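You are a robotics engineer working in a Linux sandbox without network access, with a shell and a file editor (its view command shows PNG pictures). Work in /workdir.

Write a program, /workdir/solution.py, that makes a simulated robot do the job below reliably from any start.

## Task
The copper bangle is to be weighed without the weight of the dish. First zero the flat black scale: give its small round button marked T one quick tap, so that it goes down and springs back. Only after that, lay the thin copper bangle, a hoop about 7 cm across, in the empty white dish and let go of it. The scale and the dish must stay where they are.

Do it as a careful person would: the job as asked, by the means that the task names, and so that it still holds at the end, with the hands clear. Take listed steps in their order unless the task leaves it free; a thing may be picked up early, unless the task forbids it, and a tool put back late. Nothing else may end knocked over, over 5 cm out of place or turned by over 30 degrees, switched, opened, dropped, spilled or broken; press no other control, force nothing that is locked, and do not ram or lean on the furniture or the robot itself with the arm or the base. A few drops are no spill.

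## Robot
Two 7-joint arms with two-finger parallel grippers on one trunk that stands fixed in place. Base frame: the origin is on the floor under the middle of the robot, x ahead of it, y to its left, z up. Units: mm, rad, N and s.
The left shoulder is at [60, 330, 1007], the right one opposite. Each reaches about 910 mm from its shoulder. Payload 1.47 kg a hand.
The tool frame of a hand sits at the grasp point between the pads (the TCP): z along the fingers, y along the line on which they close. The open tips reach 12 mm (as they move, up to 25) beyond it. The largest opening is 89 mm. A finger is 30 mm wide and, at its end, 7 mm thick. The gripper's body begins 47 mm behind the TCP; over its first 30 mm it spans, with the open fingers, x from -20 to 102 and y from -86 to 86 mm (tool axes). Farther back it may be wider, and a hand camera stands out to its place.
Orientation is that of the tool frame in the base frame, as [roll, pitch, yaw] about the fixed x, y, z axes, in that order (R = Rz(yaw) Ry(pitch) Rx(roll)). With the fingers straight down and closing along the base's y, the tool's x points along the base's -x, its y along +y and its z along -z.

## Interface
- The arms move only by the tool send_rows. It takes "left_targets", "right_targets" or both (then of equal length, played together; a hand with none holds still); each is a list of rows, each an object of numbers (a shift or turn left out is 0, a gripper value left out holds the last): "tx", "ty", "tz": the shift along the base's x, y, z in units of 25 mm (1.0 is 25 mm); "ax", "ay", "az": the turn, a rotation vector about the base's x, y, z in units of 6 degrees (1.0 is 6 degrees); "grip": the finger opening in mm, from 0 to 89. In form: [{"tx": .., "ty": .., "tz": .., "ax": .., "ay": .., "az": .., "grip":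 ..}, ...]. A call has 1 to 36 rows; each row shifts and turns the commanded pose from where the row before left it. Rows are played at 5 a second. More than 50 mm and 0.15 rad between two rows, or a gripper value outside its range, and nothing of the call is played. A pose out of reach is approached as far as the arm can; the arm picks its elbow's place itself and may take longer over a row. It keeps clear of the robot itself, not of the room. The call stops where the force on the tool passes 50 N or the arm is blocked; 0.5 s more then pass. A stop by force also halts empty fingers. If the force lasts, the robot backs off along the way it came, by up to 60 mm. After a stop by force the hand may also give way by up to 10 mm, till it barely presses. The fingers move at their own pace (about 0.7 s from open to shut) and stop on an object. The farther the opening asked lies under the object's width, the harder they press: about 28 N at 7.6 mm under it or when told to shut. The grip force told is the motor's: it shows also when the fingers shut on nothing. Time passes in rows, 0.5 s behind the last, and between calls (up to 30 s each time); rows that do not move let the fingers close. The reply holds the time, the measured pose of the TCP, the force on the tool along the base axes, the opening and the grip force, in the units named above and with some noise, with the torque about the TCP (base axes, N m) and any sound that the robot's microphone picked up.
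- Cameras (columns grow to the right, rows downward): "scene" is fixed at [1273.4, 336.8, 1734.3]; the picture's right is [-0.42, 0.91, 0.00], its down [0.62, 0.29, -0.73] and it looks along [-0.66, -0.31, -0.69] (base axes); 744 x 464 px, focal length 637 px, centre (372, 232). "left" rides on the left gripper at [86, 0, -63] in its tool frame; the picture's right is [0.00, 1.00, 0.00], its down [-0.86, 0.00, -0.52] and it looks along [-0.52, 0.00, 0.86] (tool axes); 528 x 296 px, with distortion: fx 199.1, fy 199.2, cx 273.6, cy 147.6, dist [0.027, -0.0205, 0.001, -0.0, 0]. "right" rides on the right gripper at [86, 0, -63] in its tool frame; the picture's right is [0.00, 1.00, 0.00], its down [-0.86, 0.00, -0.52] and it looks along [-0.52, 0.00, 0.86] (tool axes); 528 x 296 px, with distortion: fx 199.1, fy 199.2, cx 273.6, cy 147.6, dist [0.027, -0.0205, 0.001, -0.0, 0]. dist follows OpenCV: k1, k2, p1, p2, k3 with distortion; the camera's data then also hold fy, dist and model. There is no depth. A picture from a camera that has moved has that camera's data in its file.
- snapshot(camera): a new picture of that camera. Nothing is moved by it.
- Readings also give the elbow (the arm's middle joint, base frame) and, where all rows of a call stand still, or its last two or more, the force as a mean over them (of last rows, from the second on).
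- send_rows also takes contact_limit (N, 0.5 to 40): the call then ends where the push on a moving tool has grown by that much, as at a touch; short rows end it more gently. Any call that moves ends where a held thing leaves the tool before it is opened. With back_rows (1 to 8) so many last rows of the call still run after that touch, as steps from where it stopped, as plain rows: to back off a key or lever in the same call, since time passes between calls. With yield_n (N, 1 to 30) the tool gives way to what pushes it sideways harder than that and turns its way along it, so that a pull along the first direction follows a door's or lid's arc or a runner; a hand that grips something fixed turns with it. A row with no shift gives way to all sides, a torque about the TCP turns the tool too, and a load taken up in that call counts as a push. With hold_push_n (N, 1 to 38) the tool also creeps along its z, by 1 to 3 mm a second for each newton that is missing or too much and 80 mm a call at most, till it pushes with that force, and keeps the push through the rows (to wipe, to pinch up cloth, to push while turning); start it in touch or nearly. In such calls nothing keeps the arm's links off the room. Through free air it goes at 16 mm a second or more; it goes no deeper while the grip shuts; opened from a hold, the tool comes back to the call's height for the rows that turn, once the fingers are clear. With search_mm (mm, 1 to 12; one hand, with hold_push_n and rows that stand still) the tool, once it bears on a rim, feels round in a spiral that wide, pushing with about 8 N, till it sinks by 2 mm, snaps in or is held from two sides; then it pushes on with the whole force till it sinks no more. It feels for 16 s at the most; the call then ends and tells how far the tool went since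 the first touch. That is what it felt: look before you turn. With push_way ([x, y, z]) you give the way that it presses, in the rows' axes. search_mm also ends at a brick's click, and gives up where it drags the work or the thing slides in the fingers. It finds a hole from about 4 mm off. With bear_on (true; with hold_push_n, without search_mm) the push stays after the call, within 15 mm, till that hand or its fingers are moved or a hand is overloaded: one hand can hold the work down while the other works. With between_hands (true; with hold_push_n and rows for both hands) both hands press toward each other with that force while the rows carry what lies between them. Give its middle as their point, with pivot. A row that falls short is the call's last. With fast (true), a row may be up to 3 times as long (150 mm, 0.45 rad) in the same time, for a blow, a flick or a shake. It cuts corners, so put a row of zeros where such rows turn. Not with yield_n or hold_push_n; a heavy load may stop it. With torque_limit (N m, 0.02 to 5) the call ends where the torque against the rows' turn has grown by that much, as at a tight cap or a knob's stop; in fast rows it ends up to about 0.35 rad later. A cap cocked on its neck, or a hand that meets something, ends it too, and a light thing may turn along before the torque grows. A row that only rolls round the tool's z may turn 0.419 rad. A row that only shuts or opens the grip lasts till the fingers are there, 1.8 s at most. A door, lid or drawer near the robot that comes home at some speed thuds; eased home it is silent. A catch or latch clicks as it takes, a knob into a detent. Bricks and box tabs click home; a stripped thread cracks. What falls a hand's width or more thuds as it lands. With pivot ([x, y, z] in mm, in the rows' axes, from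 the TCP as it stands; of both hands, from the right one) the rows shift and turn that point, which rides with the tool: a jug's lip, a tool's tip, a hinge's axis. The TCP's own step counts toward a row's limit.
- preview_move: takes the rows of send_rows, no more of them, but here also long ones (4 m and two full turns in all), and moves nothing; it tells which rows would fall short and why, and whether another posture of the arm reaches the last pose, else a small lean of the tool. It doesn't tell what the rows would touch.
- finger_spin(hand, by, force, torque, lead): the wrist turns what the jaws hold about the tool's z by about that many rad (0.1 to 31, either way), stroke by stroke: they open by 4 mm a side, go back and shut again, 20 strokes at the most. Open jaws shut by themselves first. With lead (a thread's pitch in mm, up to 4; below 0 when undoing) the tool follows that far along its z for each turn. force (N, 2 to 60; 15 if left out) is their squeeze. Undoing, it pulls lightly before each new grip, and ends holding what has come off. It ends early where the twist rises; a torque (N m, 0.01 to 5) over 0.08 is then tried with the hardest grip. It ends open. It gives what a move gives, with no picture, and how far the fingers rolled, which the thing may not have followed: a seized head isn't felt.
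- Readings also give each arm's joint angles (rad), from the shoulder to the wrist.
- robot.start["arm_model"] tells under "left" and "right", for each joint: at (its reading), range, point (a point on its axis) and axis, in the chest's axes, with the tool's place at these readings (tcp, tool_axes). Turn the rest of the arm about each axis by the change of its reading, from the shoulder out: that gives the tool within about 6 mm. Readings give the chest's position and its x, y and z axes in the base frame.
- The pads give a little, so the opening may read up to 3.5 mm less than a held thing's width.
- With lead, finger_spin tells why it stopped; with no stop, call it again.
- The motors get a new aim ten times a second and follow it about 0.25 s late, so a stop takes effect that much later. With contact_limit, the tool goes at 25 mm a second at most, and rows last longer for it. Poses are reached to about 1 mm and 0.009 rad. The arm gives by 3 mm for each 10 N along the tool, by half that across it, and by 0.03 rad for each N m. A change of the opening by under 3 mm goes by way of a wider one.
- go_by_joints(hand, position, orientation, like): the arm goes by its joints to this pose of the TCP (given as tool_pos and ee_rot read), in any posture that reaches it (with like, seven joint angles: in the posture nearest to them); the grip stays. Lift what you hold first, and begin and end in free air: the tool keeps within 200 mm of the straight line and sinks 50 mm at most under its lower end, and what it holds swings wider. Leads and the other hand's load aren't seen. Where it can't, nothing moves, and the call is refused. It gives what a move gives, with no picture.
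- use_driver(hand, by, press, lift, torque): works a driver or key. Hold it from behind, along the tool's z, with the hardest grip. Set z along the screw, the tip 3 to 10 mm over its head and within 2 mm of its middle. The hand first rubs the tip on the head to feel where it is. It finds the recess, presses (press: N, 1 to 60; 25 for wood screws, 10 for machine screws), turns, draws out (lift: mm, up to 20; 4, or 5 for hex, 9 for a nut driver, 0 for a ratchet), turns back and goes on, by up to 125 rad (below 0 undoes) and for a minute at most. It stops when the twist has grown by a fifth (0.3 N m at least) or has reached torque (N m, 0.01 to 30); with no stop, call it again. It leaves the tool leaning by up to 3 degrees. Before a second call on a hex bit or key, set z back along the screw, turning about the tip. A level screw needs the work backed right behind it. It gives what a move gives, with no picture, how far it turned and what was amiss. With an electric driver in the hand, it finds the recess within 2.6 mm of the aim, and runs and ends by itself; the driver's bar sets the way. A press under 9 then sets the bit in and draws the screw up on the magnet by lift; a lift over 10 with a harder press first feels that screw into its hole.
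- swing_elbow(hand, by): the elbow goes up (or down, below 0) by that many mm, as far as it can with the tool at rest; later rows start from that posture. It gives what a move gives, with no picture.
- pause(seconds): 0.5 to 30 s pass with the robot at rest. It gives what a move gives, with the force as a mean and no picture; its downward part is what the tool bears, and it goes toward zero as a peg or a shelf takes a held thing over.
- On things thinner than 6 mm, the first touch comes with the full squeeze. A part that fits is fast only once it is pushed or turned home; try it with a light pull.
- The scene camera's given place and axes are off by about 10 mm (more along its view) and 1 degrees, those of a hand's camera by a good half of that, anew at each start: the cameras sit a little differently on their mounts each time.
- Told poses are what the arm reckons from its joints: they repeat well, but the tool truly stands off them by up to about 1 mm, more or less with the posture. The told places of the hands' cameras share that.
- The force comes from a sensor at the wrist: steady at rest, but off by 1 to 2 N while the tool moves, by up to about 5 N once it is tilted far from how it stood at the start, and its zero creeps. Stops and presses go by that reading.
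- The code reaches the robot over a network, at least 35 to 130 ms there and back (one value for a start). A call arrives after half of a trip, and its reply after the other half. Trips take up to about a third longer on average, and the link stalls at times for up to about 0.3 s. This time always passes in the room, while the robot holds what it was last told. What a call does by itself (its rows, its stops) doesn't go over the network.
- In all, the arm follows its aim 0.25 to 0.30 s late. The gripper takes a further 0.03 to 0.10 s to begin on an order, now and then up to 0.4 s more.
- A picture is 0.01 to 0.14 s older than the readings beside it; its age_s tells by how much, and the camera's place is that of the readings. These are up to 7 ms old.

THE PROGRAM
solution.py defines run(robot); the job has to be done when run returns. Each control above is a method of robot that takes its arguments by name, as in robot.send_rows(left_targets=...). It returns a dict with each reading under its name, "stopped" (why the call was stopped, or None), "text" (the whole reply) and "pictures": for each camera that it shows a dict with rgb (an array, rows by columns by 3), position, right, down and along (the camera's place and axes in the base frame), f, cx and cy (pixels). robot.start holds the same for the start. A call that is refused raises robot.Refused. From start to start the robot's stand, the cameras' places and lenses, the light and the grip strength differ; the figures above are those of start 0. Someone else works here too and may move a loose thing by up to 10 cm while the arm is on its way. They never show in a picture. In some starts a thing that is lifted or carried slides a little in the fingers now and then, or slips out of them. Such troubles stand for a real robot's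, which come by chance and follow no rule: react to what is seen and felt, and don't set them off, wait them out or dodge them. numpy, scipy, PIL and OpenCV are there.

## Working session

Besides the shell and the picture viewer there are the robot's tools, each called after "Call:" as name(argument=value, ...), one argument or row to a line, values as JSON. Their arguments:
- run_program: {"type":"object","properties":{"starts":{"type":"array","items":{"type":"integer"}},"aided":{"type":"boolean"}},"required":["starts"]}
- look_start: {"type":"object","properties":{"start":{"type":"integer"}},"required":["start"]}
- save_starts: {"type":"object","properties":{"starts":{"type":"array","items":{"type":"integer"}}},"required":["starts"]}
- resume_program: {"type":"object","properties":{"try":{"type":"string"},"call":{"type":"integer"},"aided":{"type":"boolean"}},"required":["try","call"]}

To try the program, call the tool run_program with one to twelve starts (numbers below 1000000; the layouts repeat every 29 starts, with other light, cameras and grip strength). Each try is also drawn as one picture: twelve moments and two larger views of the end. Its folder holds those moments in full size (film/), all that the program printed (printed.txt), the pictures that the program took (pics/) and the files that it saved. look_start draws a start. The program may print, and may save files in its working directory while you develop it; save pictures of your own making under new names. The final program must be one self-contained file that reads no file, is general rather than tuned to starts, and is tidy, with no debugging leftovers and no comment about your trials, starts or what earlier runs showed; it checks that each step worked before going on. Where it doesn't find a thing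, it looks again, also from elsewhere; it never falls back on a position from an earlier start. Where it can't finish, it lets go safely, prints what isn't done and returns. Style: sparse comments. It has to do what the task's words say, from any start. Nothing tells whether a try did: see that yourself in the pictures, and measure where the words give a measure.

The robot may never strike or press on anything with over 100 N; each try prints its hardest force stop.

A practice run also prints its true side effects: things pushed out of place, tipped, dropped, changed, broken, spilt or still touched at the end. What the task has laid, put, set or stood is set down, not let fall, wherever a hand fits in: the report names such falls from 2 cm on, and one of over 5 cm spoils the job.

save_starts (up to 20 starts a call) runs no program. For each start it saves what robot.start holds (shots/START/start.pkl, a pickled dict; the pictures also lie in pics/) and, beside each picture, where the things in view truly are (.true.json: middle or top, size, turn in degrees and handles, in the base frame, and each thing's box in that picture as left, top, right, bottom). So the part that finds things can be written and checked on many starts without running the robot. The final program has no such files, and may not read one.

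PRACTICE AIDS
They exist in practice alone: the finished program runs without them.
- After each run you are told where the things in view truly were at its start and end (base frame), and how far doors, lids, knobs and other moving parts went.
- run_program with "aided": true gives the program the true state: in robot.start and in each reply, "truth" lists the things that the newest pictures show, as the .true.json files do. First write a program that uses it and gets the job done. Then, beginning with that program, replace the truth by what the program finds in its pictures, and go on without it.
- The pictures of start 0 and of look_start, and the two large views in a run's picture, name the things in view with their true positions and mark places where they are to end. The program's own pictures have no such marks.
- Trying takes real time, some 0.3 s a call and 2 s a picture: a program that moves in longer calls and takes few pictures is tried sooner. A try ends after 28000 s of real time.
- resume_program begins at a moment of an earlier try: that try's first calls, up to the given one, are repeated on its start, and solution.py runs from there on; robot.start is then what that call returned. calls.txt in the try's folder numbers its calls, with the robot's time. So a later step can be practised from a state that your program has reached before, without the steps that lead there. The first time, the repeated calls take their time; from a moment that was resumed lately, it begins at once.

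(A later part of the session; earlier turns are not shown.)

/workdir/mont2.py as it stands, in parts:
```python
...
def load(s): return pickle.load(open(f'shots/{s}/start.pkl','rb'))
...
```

Call:
run_program(
  starts=[0,1,2,3,4,5],
  aided=true,
)

```text
start 0: the program ran to its end; ended at 53 s after 40 calls; force stops 0; side effects: none; picture: runs/006_start0/film.png
truly, at the start (base frame, mm): bench scale tare button middle [534.0, -275.0, 769.0], slid to -0.0 (shut 0.0, open 2.0); copper bangle middle [547.0, 200.0, 756.0], turned -90.0 degrees; trinket dish top [648.0, -220.0, 775.0], turned -90.0 degrees; bench scale middle [620.0, -220.0, 759.0], turned -90.0 degrees; trinket dish middle [648.0, -220.0, 779.0], turned -90.0 degrees; green stone pendant middle [531.0, 135.0, 759.0], turned -90.0 degrees; turquoise shell pendant middle [530.0, 82.0, 757.0], turned -90.0 degrees; dolphin charm middle [536.0, 103.0, 756.0], turned -90.0 degrees; seahorse charm middle [559.0, 108.0, 758.0], turned -90.0 degrees; linen liner middle [552.0, 100.0, 753.0], turned -90.0 degrees; lapis pendant middle [572.0, 132.0, 758.0], turned -90.0 degrees; linen liner middle [552.0, 202.0, 754.0], turned -90.0 degrees; copper sun charm middle [566.0, 85.0, 758.0], turned -90.0 degrees; malachite sun pendant middle [535.0, 28.0, 758.0], turned -90.0 degrees; fish bead middle [576.0, 62.0, 757.0], turned -90.0 degrees; ray charm middle [594.0, 105.0, 755.0], turned -90.0 degrees
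truly, at the end (base frame, mm): bench scale tare button middle [534.0, -275.0, 769.0], slid to -0.0 (shut 0.0, open 2.0); copper bangle middle [645.0, -217.0, 777.0], turned 0.0 degrees; trinket dish top [644.0, -216.0, 775.0], turned -89.0 degrees; bench scale middle [620.0, -220.0, 759.0], turned -90.0 degrees; trinket dish middle [644.0, -216.0, 779.0], turned -89.0 degrees; green stone pendant middle [531.0, 135.0, 759.0], turned -90.0 degrees; dolphin charm middle [536.0, 103.0, 756.0], turned -90.0 degrees; turquoise shell pendant middle [530.0, 82.0, 757.0], turned -90.0 degrees; seahorse charm middle [559.0, 108.0, 758.0], turned -90.0 degrees; lapis pendant middle [572.0, 132.0, 758.0], turned -90.0 degrees; linen liner middle [552.0, 100.0, 753.0], turned -90.0 degrees; linen liner middle [551.0, 202.0, 754.0], turned -90.0 degrees; copper sun charm middle [566.0, 85.0, 758.0], turned -90.0 degrees; ray charm middle [594.0, 105.0, 755.0], turned -90.0 degrees; fish bead middle [576.0, 62.0, 757.0], turned -90.0 degrees; enamel charm middle [591.0, 78.0, 756.0], turned -90.0 degrees
truly, parts that move: bench scale tare button slides from 0 (shut) to 2 (open) mm: -0 at the start, -0 to -0 on the way, -0 at the end
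620.0, -220.0, 759.0], 0), ('trinket dish', [648.0, -220.0, 779.0], 0)]
l 24.6 [571.7, 225.3, 783.9] [0.0, -0.4, -0.3] 20.1 0.2 []
l 26.7 [571.4, 224.6, 779.4] [0.4, -0.4, 0.7] 20.1 0.0 ["stopped in row 7 (left hand): the force on the tool changed by as much as was asked; the commanded pose now lies on the row's line, as far along as th"]
floor [571.4 224.6 779.4]
l 27.6 [571.6, 224.6, 779.3] [-0.6, -0.1, 2.6] 19.5 0.0 []
l 28.9 [571.6, 224.6, 779.2] [1.0, 0.2, 2.5] 8.4 28.2 []
snap shut [('copper bangle', [548.0, 201.0, 757.0], 0), ('bench scale', [620.0, -220.0, 759.0], 0), ('trinket dish', [648.0, -220.0, 779.0], 0)]
l 31.4 [571.9, 224.3, 824.6] [-0.1, -0.2, 0.1] 8.4 27.9 []
snap lift [('copper bangle', [549.0, 201.0, 802.0], 0), ('bench scale', [620.0, -220.0, 759.0], 0), ('trinket dish', [648.0, -220.0, 779.0], 0)]
tilt 15.5 777.4360133542655 -43.08749477986291
l 33.4 [589.2, 83.5, 826.1] [0.3, -0.1, -0.2] 8.4 27.3 []
l 35.3 [607.0, -56.0, 828.1] [0.5, -0.1, -0.3] 8.4 28.0 []
snap carry2 [('copper bangle', [616.0, -92.0, 812.0], 11), ('bench scale', [620.0, -220.0, 759.0], 0), ('trinket dish', [648.0, -220.0, 779.0], 0)]
l 37.5 [623.7, -197.6, 830.3] [0.0, -0.3, 0.0] 8.4 28.0 []
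snap carry3 [('copper bangle', [650.0, -224.0, 817.0], 16), ('bench scale', [620.0, -220.0, 759.0], 0), ('trinket dish', [648.0, -220.0, 779.0], 0)]
l 39.1 [623.2, -197.1, 812.8] [0.3, -0.4, 0.1] 8.4 28.2 []
l 41.3 [623.8, -197.3, 808.2] [0.3, -0.6, 0.6] 8.4 27.3 ["stopped in row 7 (left hand): the force on the tool changed by as much as was asked; the commanded pose now lies on the row's line, as far along as th"]
snap touch [('copper bangle', [650.0, -224.0, 795.0], 16), ('bench scale', [620.0, -220.0, 759.0], 0), ('trinket dish', [648.0, -220.0, 779.0], 0)]
l 43.0 [625.2, -197.9, 808.4] [0.1, -0.2, 0.2] 14.4 0.0 []
snap open [('copper bangle', [645.0, -217.0, 777.0], 0), ('bench scale', [620.0, -220.0, 759.0], 0), ('trinket dish', [644.0, -216.0, 779.0], 0)]
l 45.2 [612.9, -187.4, 865.8] [0.1, -0.2, 0.0] 14.4 0.0 []
snap after [('copper bangle', [645.0, -217.0, 777.0], 0), ('bench scale', [620.0, -220.0, 759.0], 0), ('trinket dish', [644.0, -216.0, 779.0], 0)]
l 48.4 [479.2, 150.8, 949.4] [0.7, 0.0, 0.1] 14.4 0.0 []
r 50.6 [624.9, -224.3, 881.4] [0.6, 0.0, 0.3] 88.8 0.1 []
snap r3 [('copper bangle', [645.0, -217.0, 777.0], 0), ('bench scale', [620.0, -220.0, 759.0], 0), ('trinket dish', [644.0, -216.0, 779.0], 0)]
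r 53.1 [400.6, -378.8, 1000.2] [-0.3, 0.0, 0.0] 88.8 0.3 []

start 1: the program ran to its end; ended at 52 s after 40 calls; force stops 0; side effects: none; picture: runs/006_start1/film.png
truly, at the start (base frame, mm): bench scale tare button middle [584.0, -175.0, 769.0], slid to -0.0 (shut 0.0, open 2.0); copper bangle middle [597.0, 300.0, 756.0], turned -90.0 degrees; trinket dish top [698.0, -120.0, 775.0], turned -90.0 degrees; bench scale middle [670.0, -120.0, 759.0], turned -90.0 degrees; trinket dish middle [698.0, -120.0, 779.0], turned -90.0 degrees; drop charm middle [577.0, 213.0, 756.0], turned -90.0 degrees; green stone pendant middle [581.0, 235.0, 759.0], turned -90.0 degrees; turquoise shell pendant middle [580.0, 182.0, 757.0], turned -90.0 degrees; dolphin charm middle [586.0, 203.0, 756.0], turned -90.0 degrees; shell charm middle [602.0, 198.0, 756.0], turned -90.0 degrees; linen liner middle [602.0, 200.0, 753.0], turned -90.0 degrees; seahorse charm middle [609.0, 208.0, 758.0], turned -90.0 degrees; malachite sun pendant middle [585.0, 128.0, 758.0], turned -90.0 degrees; copper sun charm middle [616.0, 185.0, 758.0], turned -90.0 degrees; lapis pendant middle [622.0, 232.0, 758.0], turned -90.0 degrees; fish bead middle [626.0, 162.0, 757.0], turned -90.0 degrees
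truly, at the end (base frame, mm): bench scale tare button middle [584.0, -175.0, 769.0], slid to -0.0 (shut 0.0, open 2.0); copper bangle middle [698.0, -120.0, 777.0], turned 10.0 degrees; trinket dish top [696.0, -119.0, 775.0], turned -90.0 degrees; bench scale middle [670.0, -120.0, 759.0], turned -90.0 degrees; trinket dish middle [696.0, -119.0, 779.0], turned -90.0 degrees; turquoise shell pendant middle [580.0, 182.0, 757.0], turned -90.0 degrees; malachite sun pendant middle [585.0, 128.0, 758.0], turned -90.0 degrees; drop charm middle [577.0, 213.0, 756.0], turned -90.0 degrees; dolphin charm middle [586.0, 203.0, 756.0], turned -90.0 degrees; green stone pendant middle [581.0, 235.0, 759.0], turned -90.0 degrees; lapis sun pendant middle [585.0, 73.0, 758.0], turned -90.0 degrees; shell charm middle [602.0, 198.0, 756.0], turned -90.0 degrees; linen liner middle [602.0, 200.0, 753.0], turned -90.0 degrees; linen liner middle [602.0, 98.0, 754.0], turned -90.0 degrees; copper sun charm middle [616.0, 185.0, 758.0], turned -90.0 degrees; seahorse charm middle [609.0, 208.0, 758.0], turned -90.0 degrees
truly, parts that move: bench scale tare button slides from 0 (shut) to 2 (open) mm: -0 at the start, -0 to -0 on the way, -0 at the end
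e', [670.0, -120.0, 759.0], 0), ('trinket dish', [698.0, -120.0, 779.0], 0)]
l 23.2 [621.1, 323.8, 783.2] [-0.1, -0.8, 0.3] 19.6 0.1 []
l 25.3 [621.6, 324.0, 779.1] [0.0, -0.1, 0.6] 19.6 0.1 ["stopped in row 8 (left hand): the force on the tool changed by as much as was asked; the commanded pose now lies on the row's line, as far along as th"]
floor [621.6 324.  779.1]
l 26.1 [621.6, 324.0, 779.0] [-0.4, -0.1, 2.0] 19.6 0.1 []
l 27.1 [621.6, 323.5, 778.8] [-0.2, -1.4, 2.3] 8.4 26.5 []
snap shut [('copper bangle', [599.0, 301.0, 757.0], 0), ('bench scale', [670.0, -120.0, 759.0], 0), ('trinket dish', [698.0, -120.0, 779.0], 0)]
l 28.6 [620.8, 323.8, 824.7] [-0.2, -0.1, 0.3] 8.4 26.2 []
snap lift [('copper bangle', [599.0, 301.0, 803.0], 0), ('bench scale', [670.0, -120.0, 759.0], 0), ('trinket dish', [698.0, -120.0, 779.0], 0)]
tilt 9.5 753.0329889277127 -35.19643239565496
l 30.6 [638.9, 181.9, 826.5] [0.1, 0.2, 0.1] 8.4 26.5 []
l 32.5 [654.8, 39.8, 828.4] [-0.2, -0.7, 0.1] 8.4 26.2 []
snap carry2 [('copper bangle', [668.0, 7.0, 808.0], 4), ('bench scale', [670.0, -120.0, 759.0], 0), ('trinket dish', [698.0, -120.0, 779.0], 0)]
l 34.5 [672.2, -102.7, 829.4] [0.2, -0.1, -0.3] 8.4 26.2 []
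snap carry3 [('copper bangle', [701.0, -124.0, 812.0], 6), ('bench scale', [670.0, -120.0, 759.0], 0), ('trinket dish', [698.0, -120.0, 779.0], 0)]
l 36.1 [671.6, -102.8, 813.3] [0.4, -0.4, 0.1] 8.4 25.7 []
l 38.4 [672.0, -103.1, 806.9] [0.4, -0.6, 0.3] 8.4 26.1 ["stopped in row 8 (left hand): the force on the tool changed by as much as was asked; the commanded pose now lies on the row's line, as far along as th"]
snap touch [('copper bangle', [701.0, -124.0, 788.0], 6), ('bench scale', [670.0, -120.0, 759.0], 0), ('trinket dish', [698.0, -120.0, 779.0], 0)]
l 39.8 [673.3, -104.1, 806.5] [0.2, 0.0, 0.3] 14.4 0.1 []
snap open [('copper bangle', [698.0, -120.0, 777.0], 0), ('bench scale', [670.0, -120.0, 759.0], 0), ('trinket dish', [696.0, -119.0, 779.0], 0)]
l 42.0 [664.8, -98.1, 866.0] [0.3, -0.3, 0.1] 14.4 0.1 []
snap after [('copper bangle', [698.0, -120.0, 777.0], 0), ('bench scale', [670.0, -120.0, 759.0], 0), ('trinket dish', [696.0, -119.0, 779.0], 0)]
l 44.6 [479.1, 150.4, 950.1] [0.2, -0.1, 0.6] 14.4 0.0 []
r 48.0 [674.4, -124.7, 882.5] [0.5, 0.3, -0.1] 88.8 0.1 []
snap r3 [('copper bangle', [698.0, -120.0, 777.0], 0), ('bench scale', [670.0, -120.0, 759.0], 0), ('trinket dish', [696.0, -119.0, 779.0], 0)]
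r 51.5 [401.0, -379.3, 1000.4] [0.3, -0.1, 0.0] 88.8 0.1 []

start 2: the program ran to its end; ended at 49 s after 40 calls; force stops 0; side effects: none; picture: runs/006_start2/film.png
truly, at the start (base frame, mm): bench scale tare button middle [534.0, -225.0, 769.0], slid to -0.0 (shut 0.0, open 2.0); copper bangle middle [547.0, 250.0, 756.0], turned -90.0 degrees; trinket dish top [648.0, -170.0, 775.0], turned -90.0 degrees; bench scale middle [620.0, -170.0, 759.0], turned -90.0 degrees; trinket dish middle [648.0, -170.0, 779.0], turned -90.0 degrees; turquoise shell pendant middle [530.0, 132.0, 757.0], turned -90.0 degrees; drop charm middle [527.0, 163.0, 756.0], turned -90.0 degrees; dolphin charm middle [536.0, 153.0, 756.0], turned -90.0 degrees; malachite sun pendant middle [535.0, 78.0, 758.0], turned -90.0 degrees; green stone pendant middle [531.0, 185.0, 759.0], turned -90.0 degrees; shell charm middle [552.0, 148.0, 756.0], turned -90.0 degrees; linen liner middle [552.0, 150.0, 753.0], turned -90.0 degrees; seahorse charm middle [559.0, 158.0, 758.0], turned -90.0 degrees; copper sun charm middle [566.0, 135.0, 758.0], turned -90.0 degrees; fish bead middle [576.0, 112.0, 757.0], turned -90.0 degrees; lapis sun pendant middle [535.0, 23.0, 758.0], turned -90.0 degrees
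truly, at the end (base frame, mm): bench scale tare button middle [534.0, -225.0, 769.0], slid to -0.0 (shut 0.0, open 2.0); copper bangle middle [648.0, -170.0, 777.0], turned 4.0 degrees; trinket dish top [646.0, -168.0, 775.0], turned -90.0 degrees; bench scale middle [620.0, -170.0, 759.0], turned -90.0 degrees; trinket dish middle [646.0, -168.0, 779.0], turned -90.0 degrees; turquoise shell pendant middle [530.0, 132.0, 757.0], turned -90.0 degrees; green stone pendant middle [531.0, 185.0, 759.0], turned -90.0 degrees; dolphin charm middle [536.0, 153.0, 756.0], turned -90.0 degrees; shell charm middle [552.0, 148.0, 756.0], turned -90.0 degrees; seahorse charm middle [559.0, 158.0, 758.0], turned -90.0 degrees; linen liner middle [552.0, 150.0, 753.0], turned -90.0 degrees; copper sun charm middle [566.0, 135.0, 758.0], turned -90.0 degrees; malachite sun pendant middle [535.0, 78.0, 758.0], turned -90.0 degrees; lapis pendant middle [572.0, 182.0, 758.0], turned -90.0 degrees; fish bead middle [576.0, 112.0, 757.0], turned -90.0 degrees; enamel charm middle [591.0, 128.0, 756.0], turned -90.0 degrees
truly, parts that move: bench scale tare button slides from 0 (shut) to 2 (open) mm: -0 at the start, -0 to -0 on the way, -0 at the end
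le', [620.0, -170.0, 759.0], 0), ('trinket dish', [648.0, -170.0, 779.0], 0)]
l 20.5 [571.8, 274.4, 783.7] [0.2, -0.1, 0.3] 19.5 0.1 []
l 22.6 [571.6, 274.3, 779.4] [0.2, 0.1, 0.5] 19.5 0.1 ["stopped in row 8 (left hand): the force on the tool changed by as much as was asked; the commanded pose now lies on the row's line, as far along as th"]
floor [571.6 274.3 779.4]
l 23.4 [571.7, 274.3, 779.3] [-0.3, 0.5, 2.6] 19.5 0.7 []
l 24.8 [572.1, 274.0, 779.0] [-1.0, -0.3, 3.0] 8.3 21.8 []
snap shut [('copper bangle', [549.0, 251.0, 757.0], 0), ('bench scale', [620.0, -170.0, 759.0], 0), ('trinket dish', [648.0, -170.0, 779.0], 0)]
l 26.2 [571.5, 274.6, 825.0] [-0.1, -0.2, 0.2] 8.3 21.5 []
snap lift [('copper bangle', [549.0, 252.0, 803.0], 0), ('bench scale', [620.0, -170.0, 759.0], 0), ('trinket dish', [648.0, -170.0, 779.0], 0)]
tilt 7.0 744.1445439335565 -40.37584867157093
l 29.0 [589.7, 133.8, 826.5] [0.1, -0.1, 0.3] 8.3 22.2 []
l 30.9 [606.1, -8.2, 828.6] [0.0, 0.1, -0.1] 8.3 22.1 []
snap carry2 [('copper bangle', [617.0, -40.0, 809.0], 5), ('bench scale', [620.0, -170.0, 759.0], 0), ('trinket dish', [648.0, -170.0, 779.0], 0)]
l 33.6 [623.6, -150.5, 830.9] [0.1, 0.0, 0.0] 8.3 22.0 []
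snap carry3 [('copper bangle', [650.0, -173.0, 813.0], 7), ('bench scale', [620.0, -170.0, 759.0], 0), ('trinket dish', [648.0, -170.0, 779.0], 0)]
l 35.0 [623.5, -150.3, 813.9] [0.0, 0.2, 0.3] 8.3 21.5 []
l 37.7 [624.0, -150.5, 807.1] [0.1, -0.2, 0.2] 8.3 21.4 ["stopped in row 8 (left hand): the force on the tool changed by as much as was asked; the commanded pose now lies on the row's line, as far along as th"]
snap touch [('copper bangle', [650.0, -173.0, 789.0], 7), ('bench scale', [620.0, -170.0, 759.0], 0), ('trinket dish', [648.0, -170.0, 779.0], 0)]
l 38.6 [625.3, -152.0, 806.6] [0.0, 0.2, 0.2] 13.5 0.1 []
snap open [('copper bangle', [648.0, -170.0, 777.0], 0), ('bench scale', [620.0, -170.0, 759.0], 0), ('trinket dish', [646.0, -168.0, 779.0], 0)]
l 40.5 [620.5, -147.0, 866.4] [0.2, -0.1, 0.1] 13.5 0.1 []
snap after [('copper bangle', [648.0, -170.0, 777.0], 0), ('bench scale', [620.0, -170.0, 759.0], 0), ('trinket dish', [646.0, -168.0, 779.0], 0)]
l 43.7 [480.1, 149.1, 950.2] [-0.1, 0.0, -0.1] 13.5 0.0 []
r 46.1 [624.7, -174.5, 882.2] [0.0, -0.5, -0.3] 88.9 0.1 []
snap r3 [('copper bangle', [648.0, -170.0, 777.0], 0), ('bench scale', [620.0, -170.0, 759.0], 0), ('trinket dish', [646.0, -168.0, 779.0], 0)]
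r 48.6 [400.1, -379.4, 1001.2] [-0.6, 0.2, 0.2] 88.9 0.1 []

start 3: the program ran to its end; ended at 54 s after 40 calls; force stops 0; side effects: none; picture: runs/006_start3/film.png
truly, at the start (base frame, mm): bench scale tare button middle [584.0, -225.0, 769.0], slid to -0.0 (shut 0.0, open 2.0); copper bangle middle [597.0, 250.0, 756.0], turned -90.0 degrees; trinket dish top [698.0, -170.0, 775.0], turned -90.0 degrees; bench scale middle [670.0, -170.0, 759.0], turned -90.0 degrees; trinket dish middle [698.0, -170.0, 779.0], turned -90.0 degrees; green stone pendant middle [581.0, 185.0, 759.0], turned -90.0 degrees; drop charm middle [577.0, 163.0, 756.0], turned -90.0 degrees; dolphin charm middle [586.0, 153.0, 756.0], turned -90.0 degrees; turquoise shell pendant middle [580.0, 132.0, 757.0], turned -90.0 degrees; linen liner middle [602.0, 252.0, 754.0], turned -90.0 degrees; seahorse charm middle [609.0, 158.0, 758.0], turned -90.0 degrees; shell charm middle [602.0, 148.0, 756.0], turned -90.0 degrees; linen liner middle [602.0, 150.0, 753.0], turned -90.0 degrees; lapis pendant middle [622.0, 182.0, 758.0], turned -90.0 degrees; copper sun charm middle [616.0, 135.0, 758.0], turned -90.0 degrees; malachite sun pendant middle [585.0, 78.0, 758.0], turned -90.0 degrees
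truly, at the end (base frame, mm): bench scale tare button middle [584.0, -225.0, 769.0], slid to -0.0 (shut 0.0, open 2.0); copper bangle middle [686.0, -50.0, 752.0], turned -27.0 degrees; trinket dish top [698.0, -170.0, 775.0], turned -90.0 degrees; bench scale middle [670.0, -170.0, 759.0], turned -90.0 degrees; trinket dish middle [698.0, -170.0, 779.0], turned -90.0 degrees; green stone pendant middle [581.0, 185.0, 759.0], turned -90.0 degrees; drop charm middle [577.0, 163.0, 756.0], turned -90.0 degrees; dolphin charm middle [586.0, 153.0, 756.0], turned -90.0 degrees; linen liner middle [603.0, 253.0, 754.0], turned -90.0 degrees; turquoise shell pendant middle [580.0, 132.0, 757.0], turned -90.0 degrees; seahorse charm middle [609.0, 158.0, 758.0], turned -90.0 degrees; shell charm middle [602.0, 148.0, 756.0], turned -90.0 degrees; linen liner middle [602.0, 150.0, 753.0], turned -90.0 degrees; lapis pendant middle [622.0, 182.0, 758.0], turned -90.0 degrees; malachite stone charm middle [595.0, 117.0, 757.0], turned -90.0 degrees; copper sun charm middle [616.0, 135.0, 758.0], turned -90.0 degrees
truly, parts that move: bench scale tare button slides from 0 (shut) to 2 (open) mm: -0 at the start, -0 to -0 on the way, -0 at the end
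h', [698.0, -170.0, 779.0], 0)]
l 22.0 [622.3, 274.4, 815.5] [-0.1, 0.3, 0.0] 19.6 0.0 []
snap over [('copper bangle', [597.0, 250.0, 756.0], 0), ('bench scale', [670.0, -170.0, 759.0], 0), ('trinket dish', [698.0, -170.0, 779.0], 0)]
l 24.2 [621.9, 274.3, 783.5] [0.2, 0.0, 0.1] 19.6 0.1 []
l 26.6 [621.8, 274.8, 779.1] [-0.3, 0.1, 1.0] 19.6 0.1 ["stopped in row 9 (left hand): the force on the tool changed by as much as was asked; the commanded pose now lies on the row's line, as far along as th"]
floor [621.8 274.8 779.1]
l 27.4 [621.6, 274.4, 779.0] [0.5, 1.1, 2.2] 19.6 0.0 []
l 28.9 [621.7, 273.0, 778.9] [-0.1, -0.5, 3.1] 8.4 24.2 []
snap shut [('copper bangle', [599.0, 250.0, 757.0], 0), ('bench scale', [670.0, -170.0, 759.0], 0), ('trinket dish', [698.0, -170.0, 779.0], 0)]
l 30.4 [621.7, 273.1, 824.6] [0.0, 0.0, -0.4] 8.4 24.5 []
snap lift [('copper bangle', [599.0, 251.0, 802.0], 0), ('bench scale', [670.0, -170.0, 759.0], 0), ('trinket dish', [698.0, -170.0, 779.0], 0)]
tilt 17.0 782.8825065963365 -38.08576570208169
l 32.4 [638.5, 133.5, 825.5] [0.0, 0.2, -0.1] 8.4 24.8 []
l 34.3 [654.7, -7.8, 827.2] [0.1, 0.2, -0.2] 8.4 24.3 []
snap carry2 [('copper bangle', [668.0, -42.0, 812.0], 12), ('bench scale', [670.0, -170.0, 759.0], 0), ('trinket dish', [698.0, -170.0, 779.0], 0)]
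l 36.5 [662.2, -73.1, 827.5] [-0.1, 0.2, -0.3] 8.4 24.4 []
snap carry3 [('copper bangle', [684.0, -103.0, 814.0], 15), ('bench scale', [670.0, -170.0, 759.0], 0), ('trinket dish', [698.0, -170.0, 779.0], 0)]
l 38.9 [661.9, -73.9, 810.7] [0.0, 0.2, 0.0] 8.4 24.3 []
l 41.1 [661.9, -74.0, 803.3] [0.0, 0.2, 0.5] 8.4 24.4 []
snap touch [('copper bangle', [683.0, -104.0, 790.0], 15), ('bench scale', [670.0, -170.0, 759.0], 0), ('trinket dish', [698.0, -170.0, 779.0], 0)]
l 42.6 [663.6, -73.9, 803.0] [0.0, 0.1, 0.1] 13.6 0.1 []
snap open [('copper bangle', [686.0, -50.0, 752.0], 0), ('bench scale', [670.0, -170.0, 759.0], 0), ('trinket dish', [698.0, -170.0, 779.0], 0)]
l 44.8 [648.9, -63.3, 860.5] [-0.1, 0.2, -0.1] 13.6 0.0 []
snap after [('copper bangle', [686.0, -50.0, 752.0], 0), ('bench scale', [670.0, -170.0, 759.0], 0), ('trinket dish', [698.0, -170.0, 779.0], 0)]
l 47.4 [471.0, 226.0, 948.1] [-0.2, 0.1, 0.0] 13.6 0.1 []
r 50.9 [675.2, -176.4, 882.2] [0.1, -0.1, 0.2] 88.9 0.0 []
snap r3 [('copper bangle', [686.0, -50.0, 752.0], 0), ('bench scale', [670.0, -170.0, 759.0], 0), ('trinket dish', [698.0, -170.0, 779.0], 0)]
r 53.7 [400.5, -381.2, 1001.0] [-0.1, -0.4, 0.2] 88.9 0.1 []

start 4: the program ran to its end; ended at 50 s after 40 calls; force stops 0; side effects: none; picture: runs/006_start4/film.png
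truly, at the start (base frame, mm): bench scale tare button middle [534.0, -275.0, 769.0], slid to -0.0 (shut 0.0, open 2.0); copper bangle middle [547.0, 200.0, 756.0], turned -90.0 degrees; trinket dish top [648.0, -220.0, 775.0], turned -90.0 degrees; bench scale middle [620.0, -220.0, 759.0], turned -90.0 degrees; trinket dish middle [648.0, -220.0, 779.0], turned -90.0 degrees; green stone pendant middle [531.0, 135.0, 759.0], turned -90.0 degrees; turquoise shell pendant middle [530.0, 82.0, 757.0], turned -90.0 degrees; dolphin charm middle [536.0, 103.0, 756.0], turned -90.0 degrees; malachite sun pendant middle [535.0, 28.0, 758.0], turned -90.0 degrees; linen liner middle [552.0, 100.0, 753.0], turned -90.0 degrees; seahorse charm middle [559.0, 108.0, 758.0], turned -90.0 degrees; copper sun charm middle [566.0, 85.0, 758.0], turned -90.0 degrees; lapis pendant middle [572.0, 132.0, 758.0], turned -90.0 degrees; linen liner middle [552.0, 202.0, 754.0], turned -90.0 degrees; fish bead middle [576.0, 62.0, 757.0], turned -90.0 degrees; lapis sun pendant middle [535.0, -27.0, 758.0], turned -90.0 degrees
truly, at the end (base frame, mm): bench scale tare button middle [534.0, -275.0, 769.0], slid to -0.0 (shut 0.0, open 2.0); copper bangle middle [646.0, -218.0, 777.0], turned 0.0 degrees; trinket dish top [645.0, -217.0, 775.0], turned -90.0 degrees; bench scale middle [620.0, -220.0, 759.0], turned -90.0 degrees; trinket dish middle [645.0, -217.0, 779.0], turned -90.0 degrees; green stone pendant middle [531.0, 135.0, 759.0], turned -90.0 degrees; dolphin charm middle [536.0, 103.0, 756.0], turned -90.0 degrees; turquoise shell pendant middle [530.0, 82.0, 757.0], turned -90.0 degrees; seahorse charm middle [559.0, 108.0, 758.0], turned -90.0 degrees; lapis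 pendant middle [572.0, 132.0, 758.0], turned -90.0 degrees; linen liner middle [552.0, 100.0, 753.0], turned -90.0 degrees; linen liner middle [552.0, 203.0, 754.0], turned -90.0 degrees; copper sun charm middle [566.0, 85.0, 758.0], turned -90.0 degrees; ray charm middle [594.0, 105.0, 755.0], turned -90.0 degrees; fish bead middle [576.0, 62.0, 757.0], turned -90.0 degrees; enamel charm middle [591.0, 78.0, 756.0], turned -90.0 degrees
truly, parts that move: bench scale tare button slides from 0 (shut) to 2 (open) mm: -0 at the start, -0 to -0 on the way, -0 at the end
.0, 759.0], 0), ('trinket dish', [648.0, -220.0, 779.0], 0)]
l 23.0 [571.8, 224.1, 782.6] [0.1, 0.0, -0.1] 19.6 0.1 []
l 24.9 [572.3, 223.8, 779.6] [-0.2, 0.1, 0.5] 19.6 0.1 ["stopped in row 7 (left hand): the force on the tool changed by as much as was asked; the commanded pose now lies on the row's line, as far along as th"]
floor [572.3 223.8 779.6]
l 25.7 [572.4, 223.8, 779.5] [-0.4, 0.0, 2.3] 19.6 0.0 []
l 26.9 [572.4, 223.6, 779.3] [-0.6, 0.1, 2.6] 8.4 23.0 []
snap shut [('copper bangle', [549.0, 200.0, 756.0], 0), ('bench scale', [620.0, -220.0, 759.0], 0), ('trinket dish', [648.0, -220.0, 779.0], 0)]
l 28.4 [572.4, 223.8, 825.6] [-0.3, 0.1, 0.0] 8.4 22.9 []
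snap lift [('copper bangle', [549.0, 201.0, 802.0], 0), ('bench scale', [620.0, -220.0, 759.0], 0), ('trinket dish', [648.0, -220.0, 779.0], 0)]
tilt 15.5 777.4360133542655 -43.08749477986291
l 31.0 [588.9, 84.4, 827.2] [-0.1, -0.1, -0.1] 8.4 23.0 []
l 32.9 [605.8, -56.3, 829.1] [-0.3, -0.3, -0.3] 8.4 23.3 []
snap carry2 [('copper bangle', [616.0, -91.0, 812.0], 11), ('bench scale', [620.0, -220.0, 759.0], 0), ('trinket dish', [648.0, -220.0, 779.0], 0)]
l 34.9 [622.9, -197.2, 830.9] [0.0, -0.2, -1.0] 8.4 22.5 []
snap carry3 [('copper bangle', [649.0, -224.0, 817.0], 16), ('bench scale', [620.0, -220.0, 759.0], 0), ('trinket dish', [648.0, -220.0, 779.0], 0)]
l 36.5 [622.8, -196.7, 814.2] [-0.2, -0.1, -0.8] 8.4 22.4 []
l 38.5 [622.8, -197.1, 809.2] [0.0, -0.3, -0.8] 8.4 22.6 ["stopped in row 7 (left hand): the force on the tool changed by as much as was asked; the commanded pose now lies on the row's line, as far along as th"]
snap touch [('copper bangle', [649.0, -223.0, 796.0], 16), ('bench scale', [620.0, -220.0, 759.0], 0), ('trinket dish', [648.0, -219.0, 779.0], 0)]
l 40.2 [623.5, -198.6, 809.1] [0.1, -0.2, -0.7] 13.6 0.0 []
snap open [('copper bangle', [646.0, -218.0, 777.0], 0), ('bench scale', [620.0, -220.0, 759.0], 0), ('trinket dish', [645.0, -217.0, 779.0], 0)]
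l 42.0 [611.7, -189.0, 867.1] [0.0, -0.2, -0.6] 13.6 0.0 []
snap after [('copper bangle', [646.0, -218.0, 777.0], 0), ('bench scale', [620.0, -220.0, 759.0], 0), ('trinket dish', [645.0, -217.0, 779.0], 0)]
l 45.5 [479.5, 148.6, 950.6] [0.1, -0.3, -0.9] 13.6 0.0 []
r 47.7 [624.6, -224.8, 881.8] [0.2, -0.5, -0.2] 88.8 0.0 []
snap r3 [('copper bangle', [646.0, -218.0, 777.0], 0), ('bench scale', [620.0, -220.0, 759.0], 0), ('trinket dish', [645.0, -217.0, 779.0], 0)]
r 49.9 [400.2, -379.2, 1000.3] [0.0, -0.1, -0.3] 88.8 0.0 []

start 5: the program ran to its end; ended at 55 s after 40 calls; force stops 0; side effects: none; picture: runs/006_start5/film.png
truly, at the start (base frame, mm): bench scale tare button middle [584.0, -175.0, 769.0], slid to -0.0 (shut 0.0, open 2.0); copper bangle middle [597.0, 300.0, 756.0], turned -90.0 degrees; trinket dish top [698.0, -120.0, 775.0], turned -90.0 degrees; bench scale middle [670.0, -120.0, 759.0], turned -90.0 degrees; trinket dish middle [698.0, -120.0, 779.0], turned -90.0 degrees; turquoise shell pendant middle [580.0, 182.0, 757.0], turned -90.0 degrees; green stone pendant middle [581.0, 235.0, 759.0], turned -90.0 degrees; dolphin charm middle [586.0, 203.0, 756.0], turned -90.0 degrees; malachite sun pendant middle [585.0, 128.0, 758.0], turned -90.0 degrees; shell charm middle [602.0, 198.0, 756.0], turned -90.0 degrees; linen liner middle [602.0, 200.0, 753.0], turned -90.0 degrees; seahorse charm middle [609.0, 208.0, 758.0], turned -90.0 degrees; copper sun charm middle [616.0, 185.0, 758.0], turned -90.0 degrees; lapis sun pendant middle [585.0, 73.0, 758.0], turned -90.0 degrees; linen liner middle [602.0, 98.0, 754.0], turned -90.0 degrees; fish bead middle [626.0, 162.0, 757.0], turned -90.0 degrees
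truly, at the end (base frame, mm): bench scale tare button middle [584.0, -175.0, 769.0], slid to -0.0 (shut 0.0, open 2.0); copper bangle middle [697.0, -119.0, 777.0], turned 11.0 degrees; trinket dish top [695.0, -118.0, 775.0], turned -90.0 degrees; bench scale middle [670.0, -120.0, 759.0], turned -90.0 degrees; trinket dish middle [695.0, -118.0, 779.0], turned -90.0 degrees; turquoise shell pendant middle [580.0, 182.0, 757.0], turned -90.0 degrees; malachite sun pendant middle [585.0, 128.0, 758.0], turned -90.0 degrees; dolphin charm middle [586.0, 203.0, 756.0], turned -90.0 degrees; green stone pendant middle [581.0, 235.0, 759.0], turned -90.0 degrees; lapis sun pendant middle [585.0, 73.0, 758.0], turned -90.0 degrees; shell charm middle [602.0, 198.0, 756.0], turned -90.0 degrees; linen liner middle [602.0, 200.0, 753.0], turned -90.0 degrees; linen liner middle [602.0, 98.0, 754.0], turned -90.0 degrees; copper sun charm middle [616.0, 185.0, 758.0], turned -90.0 degrees; seahorse charm middle [609.0, 208.0, 758.0], turned -90.0 degrees; fish bead middle [626.0, 162.0, 757.0], turned -90.0 degrees
truly, parts that move: bench scale tare button slides from 0 (shut) to 2 (open) mm: -0 at the start, -0 to -0 on the way, -0 at the end
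670.0, -120.0, 759.0], 0), ('trinket dish', [698.0, -120.0, 779.0], 0)]
l 22.9 [622.1, 324.3, 783.4] [-0.2, 0.0, 0.3] 20.1 0.0 []
l 24.9 [622.2, 324.3, 780.1] [-0.2, 0.0, 0.6] 20.1 0.0 ["stopped in row 7 (left hand): the force on the tool changed by as much as was asked; the commanded pose now lies on the row's line, as far along as th"]
floor [622.2 324.3 780.1]
l 25.7 [622.2, 324.3, 780.1] [-0.7, 0.1, 2.1] 20.1 0.0 []
l 27.3 [622.2, 324.1, 779.9] [-0.4, -0.1, 1.8] 8.2 22.4 []
snap shut [('copper bangle', [599.0, 302.0, 757.0], 0), ('bench scale', [670.0, -120.0, 759.0], 0), ('trinket dish', [698.0, -120.0, 779.0], 0)]
l 28.8 [621.9, 324.0, 825.3] [-0.5, -0.1, -0.2] 8.2 22.8 []
snap lift [('copper bangle', [599.0, 302.0, 802.0], 0), ('bench scale', [670.0, -120.0, 759.0], 0), ('trinket dish', [698.0, -120.0, 779.0], 0)]
tilt 9.5 753.0329889277127 -35.19643239565496
l 31.4 [638.8, 181.9, 828.0] [0.1, 0.2, -0.2] 8.2 23.1 []
l 34.0 [656.0, 40.0, 828.7] [-0.2, -0.2, -0.1] 8.2 22.3 []
snap carry2 [('copper bangle', [669.0, 9.0, 809.0], 7), ('bench scale', [670.0, -120.0, 759.0], 0), ('trinket dish', [698.0, -120.0, 779.0], 0)]
l 36.2 [672.7, -101.8, 830.6] [-0.5, -0.4, -0.3] 8.2 22.7 []
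snap carry3 [('copper bangle', [702.0, -121.0, 813.0], 10), ('bench scale', [670.0, -120.0, 759.0], 0), ('trinket dish', [698.0, -120.0, 779.0], 0)]
l 38.4 [672.1, -102.7, 813.4] [0.2, 0.2, -0.3] 8.2 22.8 []
l 40.8 [672.5, -102.5, 807.5] [0.2, 0.5, -0.2] 8.2 23.5 ["stopped in row 8 (left hand): the force on the tool changed by as much as was asked; the commanded pose now lies on the row's line, as far along as th"]
snap touch [('copper bangle', [702.0, -122.0, 790.0], 10), ('bench scale', [670.0, -120.0, 759.0], 0), ('trinket dish', [698.0, -120.0, 779.0], 0)]
l 42.4 [673.7, -103.4, 808.0] [0.1, -0.1, 0.0] 13.5 0.1 []
snap open [('copper bangle', [697.0, -119.0, 777.0], 0), ('bench scale', [670.0, -120.0, 759.0], 0), ('trinket dish', [695.0, -118.0, 779.0], 0)]
l 44.5 [664.8, -97.6, 867.2] [0.0, -0.1, -0.5] 13.5 0.1 []
snap after [('copper bangle', [697.0, -119.0, 777.0], 0), ('bench scale', [670.0, -120.0, 759.0], 0), ('trinket dish', [695.0, -118.0, 779.0], 0)]
l 47.7 [480.0, 149.1, 950.8] [-0.3, -0.3, 0.1] 13.5 0.0 []
r 51.1 [673.5, -125.9, 882.9] [0.4, 0.3, 0.0] 88.8 0.0 []
snap r3 [('copper bangle', [697.0, -119.0, 777.0], 0), ('bench scale', [670.0, -120.0, 759.0], 0), ('trinket dish', [695.0, -118.0, 779.0], 0)]
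r 54.6 [399.7, -380.4, 1001.5] [0.2, 0.2, 0.1] 88.8 0.0 []
```

```bash
cd /workdir; for d in $(ls -d runs/* | tail -6); do echo $d; grep -v "\[\]$" $d/printed.txt | grep -v "snap [lr][0-3]" | sed "s/('bench scale'[^)]*), //; s/copper bangle/B/; s/trinket dish/D/"| cut -c1-170; done
```

```text
runs/006_start0
r 6.5 [532.9, -275.5, 822.6] [0.1, 0.0, -0.1] 0.0 22.7 ['a touch in row 7; it went on from row 9', 'heard: click']
snap over [('B', [547.0, 200.0, 756.0], 0), ('D', [648.0, -220.0, 779.0], 0)]
l 26.7 [571.4, 224.6, 779.4] [0.4, -0.4, 0.7] 20.1 0.0 ["stopped in row 7 (left hand): the force on the tool changed by as much as was asked; the commanded pose now lies 
floor [571.4 224.6 779.4]
snap shut [('B', [548.0, 201.0, 757.0], 0), ('D', [648.0, -220.0, 779.0], 0)]
snap lift [('B', [549.0, 201.0, 802.0], 0), ('D', [648.0, -220.0, 779.0], 0)]
tilt 15.5 777.4360133542655 -43.08749477986291
snap carry2 [('B', [616.0, -92.0, 812.0], 11), ('D', [648.0, -220.0, 779.0], 0)]
snap carry3 [('B', [650.0, -224.0, 817.0], 16), ('D', [648.0, -220.0, 779.0], 0)]
l 41.3 [623.8, -197.3, 808.2] [0.3, -0.6, 0.6] 8.4 27.3 ["stopped in row 7 (left hand): the force on the tool changed by as much as was asked; the commanded pose now lies
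snap touch [('B', [650.0, -224.0, 795.0], 16), ('D', [648.0, -220.0, 779.0], 0)]
snap open [('B', [645.0, -217.0, 777.0], 0), ('D', [644.0, -216.0, 779.0], 0)]
snap after [('B', [645.0, -217.0, 777.0], 0), ('D', [644.0, -216.0, 779.0], 0)]
runs/006_start1
r 6.3 [583.7, -175.0, 822.6] [0.3, 0.2, 0.1] 0.0 20.3 ['a touch in row 7; it went on from row 9', 'heard: click']
snap over [('B', [597.0, 300.0, 756.0], 0), ('D', [698.0, -120.0, 779.0], 0)]
l 25.3 [621.6, 324.0, 779.1] [0.0, -0.1, 0.6] 19.6 0.1 ["stopped in row 8 (left hand): the force on the tool changed by as much as was asked; the commanded pose now lies 
floor [621.6 324.  779.1]
snap shut [('B', [599.0, 301.0, 757.0], 0), ('D', [698.0, -120.0, 779.0], 0)]
snap lift [('B', [599.0, 301.0, 803.0], 0), ('D', [698.0, -120.0, 779.0], 0)]
tilt 9.5 753.0329889277127 -35.19643239565496
snap carry2 [('B', [668.0, 7.0, 808.0], 4), ('D', [698.0, -120.0, 779.0], 0)]
snap carry3 [('B', [701.0, -124.0, 812.0], 6), ('D', [698.0, -120.0, 779.0], 0)]
l 38.4 [672.0, -103.1, 806.9] [0.4, -0.6, 0.3] 8.4 26.1 ["stopped in row 8 (left hand): the force on the tool changed by as much as was asked; the commanded pose now lies
snap touch [('B', [701.0, -124.0, 788.0], 6), ('D', [698.0, -120.0, 779.0], 0)]
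snap open [('B', [698.0, -120.0, 777.0], 0), ('D', [696.0, -119.0, 779.0], 0)]
snap after [('B', [698.0, -120.0, 777.0], 0), ('D', [696.0, -119.0, 779.0], 0)]
runs/006_start2
r 5.5 [533.8, -225.3, 822.0] [-0.4, -0.2, 0.4] 0.0 22.4 ['a touch in row 7; it went on from row 9', 'heard: click']
snap over [('B', [547.0, 250.0, 756.0], 0), ('D', [648.0, -170.0, 779.0], 0)]
l 22.6 [571.6, 274.3, 779.4] [0.2, 0.1, 0.5] 19.5 0.1 ["stopped in row 8 (left hand): the force on the tool changed by as much as was asked; the commanded pose now lies o
floor [571.6 274.3 779.4]
snap shut [('B', [549.0, 251.0, 757.0], 0), ('D', [648.0, -170.0, 779.0], 0)]
snap lift [('B', [549.0, 252.0, 803.0], 0), ('D', [648.0, -170.0, 779.0], 0)]
tilt 7.0 744.1445439335565 -40.37584867157093
snap carry2 [('B', [617.0, -40.0, 809.0], 5), ('D', [648.0, -170.0, 779.0], 0)]
snap carry3 [('B', [650.0, -173.0, 813.0], 7), ('D', [648.0, -170.0, 779.0], 0)]
l 37.7 [624.0, -150.5, 807.1] [0.1, -0.2, 0.2] 8.3 21.4 ["stopped in row 8 (left hand): the force on the tool changed by as much as was asked; the commanded pose now lies
snap touch [('B', [650.0, -173.0, 789.0], 7), ('D', [648.0, -170.0, 779.0], 0)]
snap open [('B', [648.0, -170.0, 777.0], 0), ('D', [646.0, -168.0, 779.0], 0)]
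snap after [('B', [648.0, -170.0, 777.0], 0), ('D', [646.0, -168.0, 779.0], 0)]
runs/006_start3
r 7.0 [582.8, -224.8, 822.3] [0.2, 0.5, -0.3] 0.0 22.4 ['a touch in row 7; it went on from row 9', 'heard: click']
snap over [('B', [597.0, 250.0, 756.0], 0), ('D', [698.0, -170.0, 779.0], 0)]
l 26.6 [621.8, 274.8, 779.1] [-0.3, 0.1, 1.0] 19.6 0.1 ["stopped in row 9 (left hand): the force on the tool changed by as much as was asked; the commanded pose now lies 
floor [621.8 274.8 779.1]
snap shut [('B', [599.0, 250.0, 757.0], 0), ('D', [698.0, -170.0, 779.0], 0)]
snap lift [('B', [599.0, 251.0, 802.0], 0), ('D', [698.0, -170.0, 779.0], 0)]
tilt 17.0 782.8825065963365 -38.08576570208169
snap carry2 [('B', [668.0, -42.0, 812.0], 12), ('D', [698.0, -170.0, 779.0], 0)]
snap carry3 [('B', [684.0, -103.0, 814.0], 15), ('D', [698.0, -170.0, 779.0], 0)]
snap touch [('B', [683.0, -104.0, 790.0], 15), ('D', [698.0, -170.0, 779.0], 0)]
snap open [('B', [686.0, -50.0, 752.0], 0), ('D', [698.0, -170.0, 779.0], 0)]
snap after [('B', [686.0, -50.0, 752.0], 0), ('D', [698.0, -170.0, 779.0], 0)]
runs/006_start4
r 6.3 [534.1, -275.3, 822.2] [-0.2, -0.4, -0.1] 0.0 22.3 ['a touch in row 7; it went on from row 9', 'heard: click']
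snap over [('B', [547.0, 200.0, 756.0], 0), ('D', [648.0, -220.0, 779.0], 0)]
l 24.9 [572.3, 223.8, 779.6] [-0.2, 0.1, 0.5] 19.6 0.1 ["stopped in row 7 (left hand): the force on the tool changed by as much as was asked; the commanded pose now lies 
floor [572.3 223.8 779.6]
snap shut [('B', [549.0, 200.0, 756.0], 0), ('D', [648.0, -220.0, 779.0], 0)]
snap lift [('B', [549.0, 201.0, 802.0], 0), ('D', [648.0, -220.0, 779.0], 0)]
tilt 15.5 777.4360133542655 -43.08749477986291
snap carry2 [('B', [616.0, -91.0, 812.0], 11), ('D', [648.0, -220.0, 779.0], 0)]
snap carry3 [('B', [649.0, -224.0, 817.0], 16), ('D', [648.0, -220.0, 779.0], 0)]
l 38.5 [622.8, -197.1, 809.2] [0.0, -0.3, -0.8] 8.4 22.6 ["stopped in row 7 (left hand): the force on the tool changed by as much as was asked; the commanded pose now lie
snap touch [('B', [649.0, -223.0, 796.0], 16), ('D', [648.0, -219.0, 779.0], 0)]
snap open [('B', [646.0, -218.0, 777.0], 0), ('D', [645.0, -217.0, 779.0], 0)]
snap after [('B', [646.0, -218.0, 777.0], 0), ('D', [645.0, -217.0, 779.0], 0)]
runs/006_start5
r 7.8 [584.1, -173.6, 822.0] [-0.2, 0.4, -0.1] 0.0 18.9 ['a touch in row 7; it went on from row 9', 'heard: click']
snap over [('B', [597.0, 300.0, 756.0], 0), ('D', [698.0, -120.0, 779.0], 0)]
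l 24.9 [622.2, 324.3, 780.1] [-0.2, 0.0, 0.6] 20.1 0.0 ["stopped in row 7 (left hand): the force on the tool changed by as much as was asked; the commanded pose now lies 
floor [622.2 324.3 780.1]
snap shut [('B', [599.0, 302.0, 757.0], 0), ('D', [698.0, -120.0, 779.0], 0)]
snap lift [('B', [599.0, 302.0, 802.0], 0), ('D', [698.0, -120.0, 779.0], 0)]
tilt 9.5 753.0329889277127 -35.19643239565496
snap carry2 [('B', [669.0, 9.0, 809.0], 7), ('D', [698.0, -120.0, 779.0], 0)]
snap carry3 [('B', [702.0, -121.0, 813.0], 10), ('D', [698.0, -120.0, 779.0], 0)]
l 40.8 [672.5, -102.5, 807.5] [0.2, 0.5, -0.2] 8.2 23.5 ["stopped in row 8 (left hand): the force on the tool changed by as much as was asked; the commanded pose now lies
snap touch [('B', [702.0, -122.0, 790.0], 10), ('D', [698.0, -120.0, 779.0], 0)]
snap open [('B', [697.0, -119.0, 777.0], 0), ('D', [695.0, -118.0, 779.0], 0)]
snap after [('B', [697.0, -119.0, 777.0], 0), ('D', [695.0, -118.0, 779.0], 0)]
```

```bash
cd /workdir; python3 - <<'E'
import pickle
for s in (0,1,2,3,4,5):
    S=pickle.load(open(f'runs/006_start{s}/shots.pkl','rb'))
    for n in ('l0','lift','carry2','carry3','touch'):
        r=S[n]['read'];print(s,n,r['left_joint angles'],r['left_elbow'], r['right_elbow'] if n=='touch' else '')
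S=pickle.load(open(f'runs/006_start3/shots.pkl','rb'));print(S['carry3']['read']['text'])
E
```

```text
0 l0 [0.623, 0.347, -0.424, 1.864, 0.171, 0.963, -3.019] [190.1, 262.9, 1265.9] 
0 lift [0.895, 0.482, -0.75, 1.99, 0.44, 0.84, -0.885] [193.9, 220.0, 1249.0] 
0 carry2 [1.115, 0.845, -0.721, 1.466, 0.77, 0.92, 0.452] [199.1, 124.9, 1172.1] 
0 carry3 [1.042, 1.206, -0.733, 0.798, 0.77, 1.056, 1.319] [235.1, 99.1, 1075.0] 
0 touch [1.042, 1.232, -0.717, 0.808, 0.775, 1.018, 1.312] [235.9, 98.0, 1067.0] [-6.0, -507.0, 1237.0]
1 l0 [-0.021, 0.438, 0.086, 1.698, -0.047, 1.009, -3.061] [231.9, 329.0, 1250.2] 
1 lift [0.223, 0.482, -0.237, 1.836, 0.143, 0.84, -0.864] [239.1, 302.0, 1243.0] 
1 carry2 [0.682, 0.747, -0.328, 1.438, 0.349, 0.901, 0.616] [254.1, 195.1, 1187.7] 
1 carry3 [0.785, 1.115, -0.398, 0.812, 0.393, 1.096, 1.44] [275.2, 143.0, 1092.9] 
1 touch [0.78, 1.152, -0.389, 0.806, 0.394, 1.072, 1.44] [277.9, 141.9, 1081.9] [-24.0, -403.1, 1283.1]
2 l0 [0.33, 0.298, -0.195, 1.909, 0.068, 0.944, -3.04] [191.1, 296.0, 1271.9] 
2 lift [0.538, 0.372, -0.454, 2.04, 0.229, 0.777, -0.836] [201.0, 273.1, 1263.0] 
2 carry2 [0.901, 0.728, -0.469, 1.504, 0.431, 0.927, 0.606] [220.9, 165.1, 1195.0] 
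2 carry3 [0.892, 1.152, -0.489, 0.742, 0.478, 1.204, 1.415] [259.0, 122.0, 1084.1] 
2 touch [0.895, 1.176, -0.48, 0.768, 0.483, 1.155, 1.408] [259.0, 119.9, 1076.8] [6.1, -537.9, 1213.1]
3 l0 [2.416, -0.84, -1.953, 1.62, -0.812, 1.26, -2.522] [265.1, 447.2, 1187.9] 
3 lift [2.552, -0.653, -2.327, 1.794, -0.576, 0.949, -0.314] [253.1, 412.9, 1218.0] 
3 carry2 [3.028, -0.984, -2.238, 1.388, -0.78, 0.942, 1.225] [324.9, 318.1, 1142.2] 
3 carry3 [3.056, -1.482, -1.583, 1.161, -1.548, 1.347, 1.689] [354.8, 302.9, 1033.1] 
3 touch [3.054, -1.511, -1.609, 1.168, -1.567, 1.311, 1.695] [356.1, 303.0, 1021.9] [-24.1, -396.8, 1285.0]
4 l0 [0.761, 0.384, -0.583, 1.855, 0.255, 0.977, -3.074] [189.0, 247.1, 1261.9] 
4 lift [1.011, 0.539, -0.883, 1.983, 0.545, 0.873, -0.958] [188.9, 200.0, 1241.0] 
4 carry2 [1.189, 0.902, -0.845, 1.454, 0.874, 0.979, 0.403] [190.1, 110.9, 1161.1] 
4 carry3 [1.072, 1.234, -0.836, 0.789, 0.871, 1.091, 1.293] [232.0, 96.0, 1071.2] 
4 touch [1.075, 1.257, -0.819, 0.808, 0.876, 1.051, 1.285] [231.9, 92.8, 1063.1] [19.9, -559.1, 1192.1]
5 l0 [-0.031, 0.44, 0.099, 1.698, -0.051, 1.007, -3.058] [232.1, 330.0, 1250.0] 
5 lift [0.211, 0.482, -0.223, 1.834, 0.136, 0.84, -0.864] [239.0, 303.0, 1242.8] 
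5 carry2 [0.67, 0.749, -0.316, 1.431, 0.34, 0.904, 0.62] [255.0, 196.1, 1187.9] 
5 carry3 [0.775, 1.119, -0.386, 0.796, 0.38, 1.108, 1.438] [276.9, 145.0, 1091.0] 
5 touch [0.777, 1.147, -0.379, 0.812, 0.384, 1.066, 1.436] [278.2, 143.1, 1083.0] [-24.0, -405.1, 1283.1]
t: 36.5
left_tool_pos: [662.2, -73.1, 827.5]
left_ee_rot: [2.889, -0.035, 0.611]
left_force: [-0.1, 0.2, -0.3]
left_ft_torque: [-0.03, -0.02, 0.0]
left_gripper_width: 8.4
left_grasp_force: 24.4
left_joint angles: [3.056, -1.482, -1.583, 1.161, -1.548, 1.347, 1.689]
left_elbow: [354.8, 302.9, 1033.1]
left hand out of reach, approached as far as the arm can: row 3 (row 3: joint 1 at its end (1 is at the shoulder); short by 5.0 mm and 0.017 rad)
right_tool_pos: [401.4, -380.6, 1001.2]
right_ee_rot: [-3.14, 0.0, 3.142]
right_force: [0.3, -0.1, 0.0]
right_ft_torque: [0.0, 0.04, 0.0]
right_gripper_width: 0.0
right_grasp_force: 22.8
right_joint angles: [0.445, -0.517, -0.496, 2.365, -0.251, 1.25, -3.054]
right_elbow: [-24.1, -396.8, 1285.0]
left joints allow a turn about the tool's z of: [4.712, -1.222]
chest position: [0.1, 0.0, 1007.1]
chest axes: [[1.0, 0.0, 0.0], [0.0, 1.0, 0.0], [0.0, 0.0, 1.0]]
```

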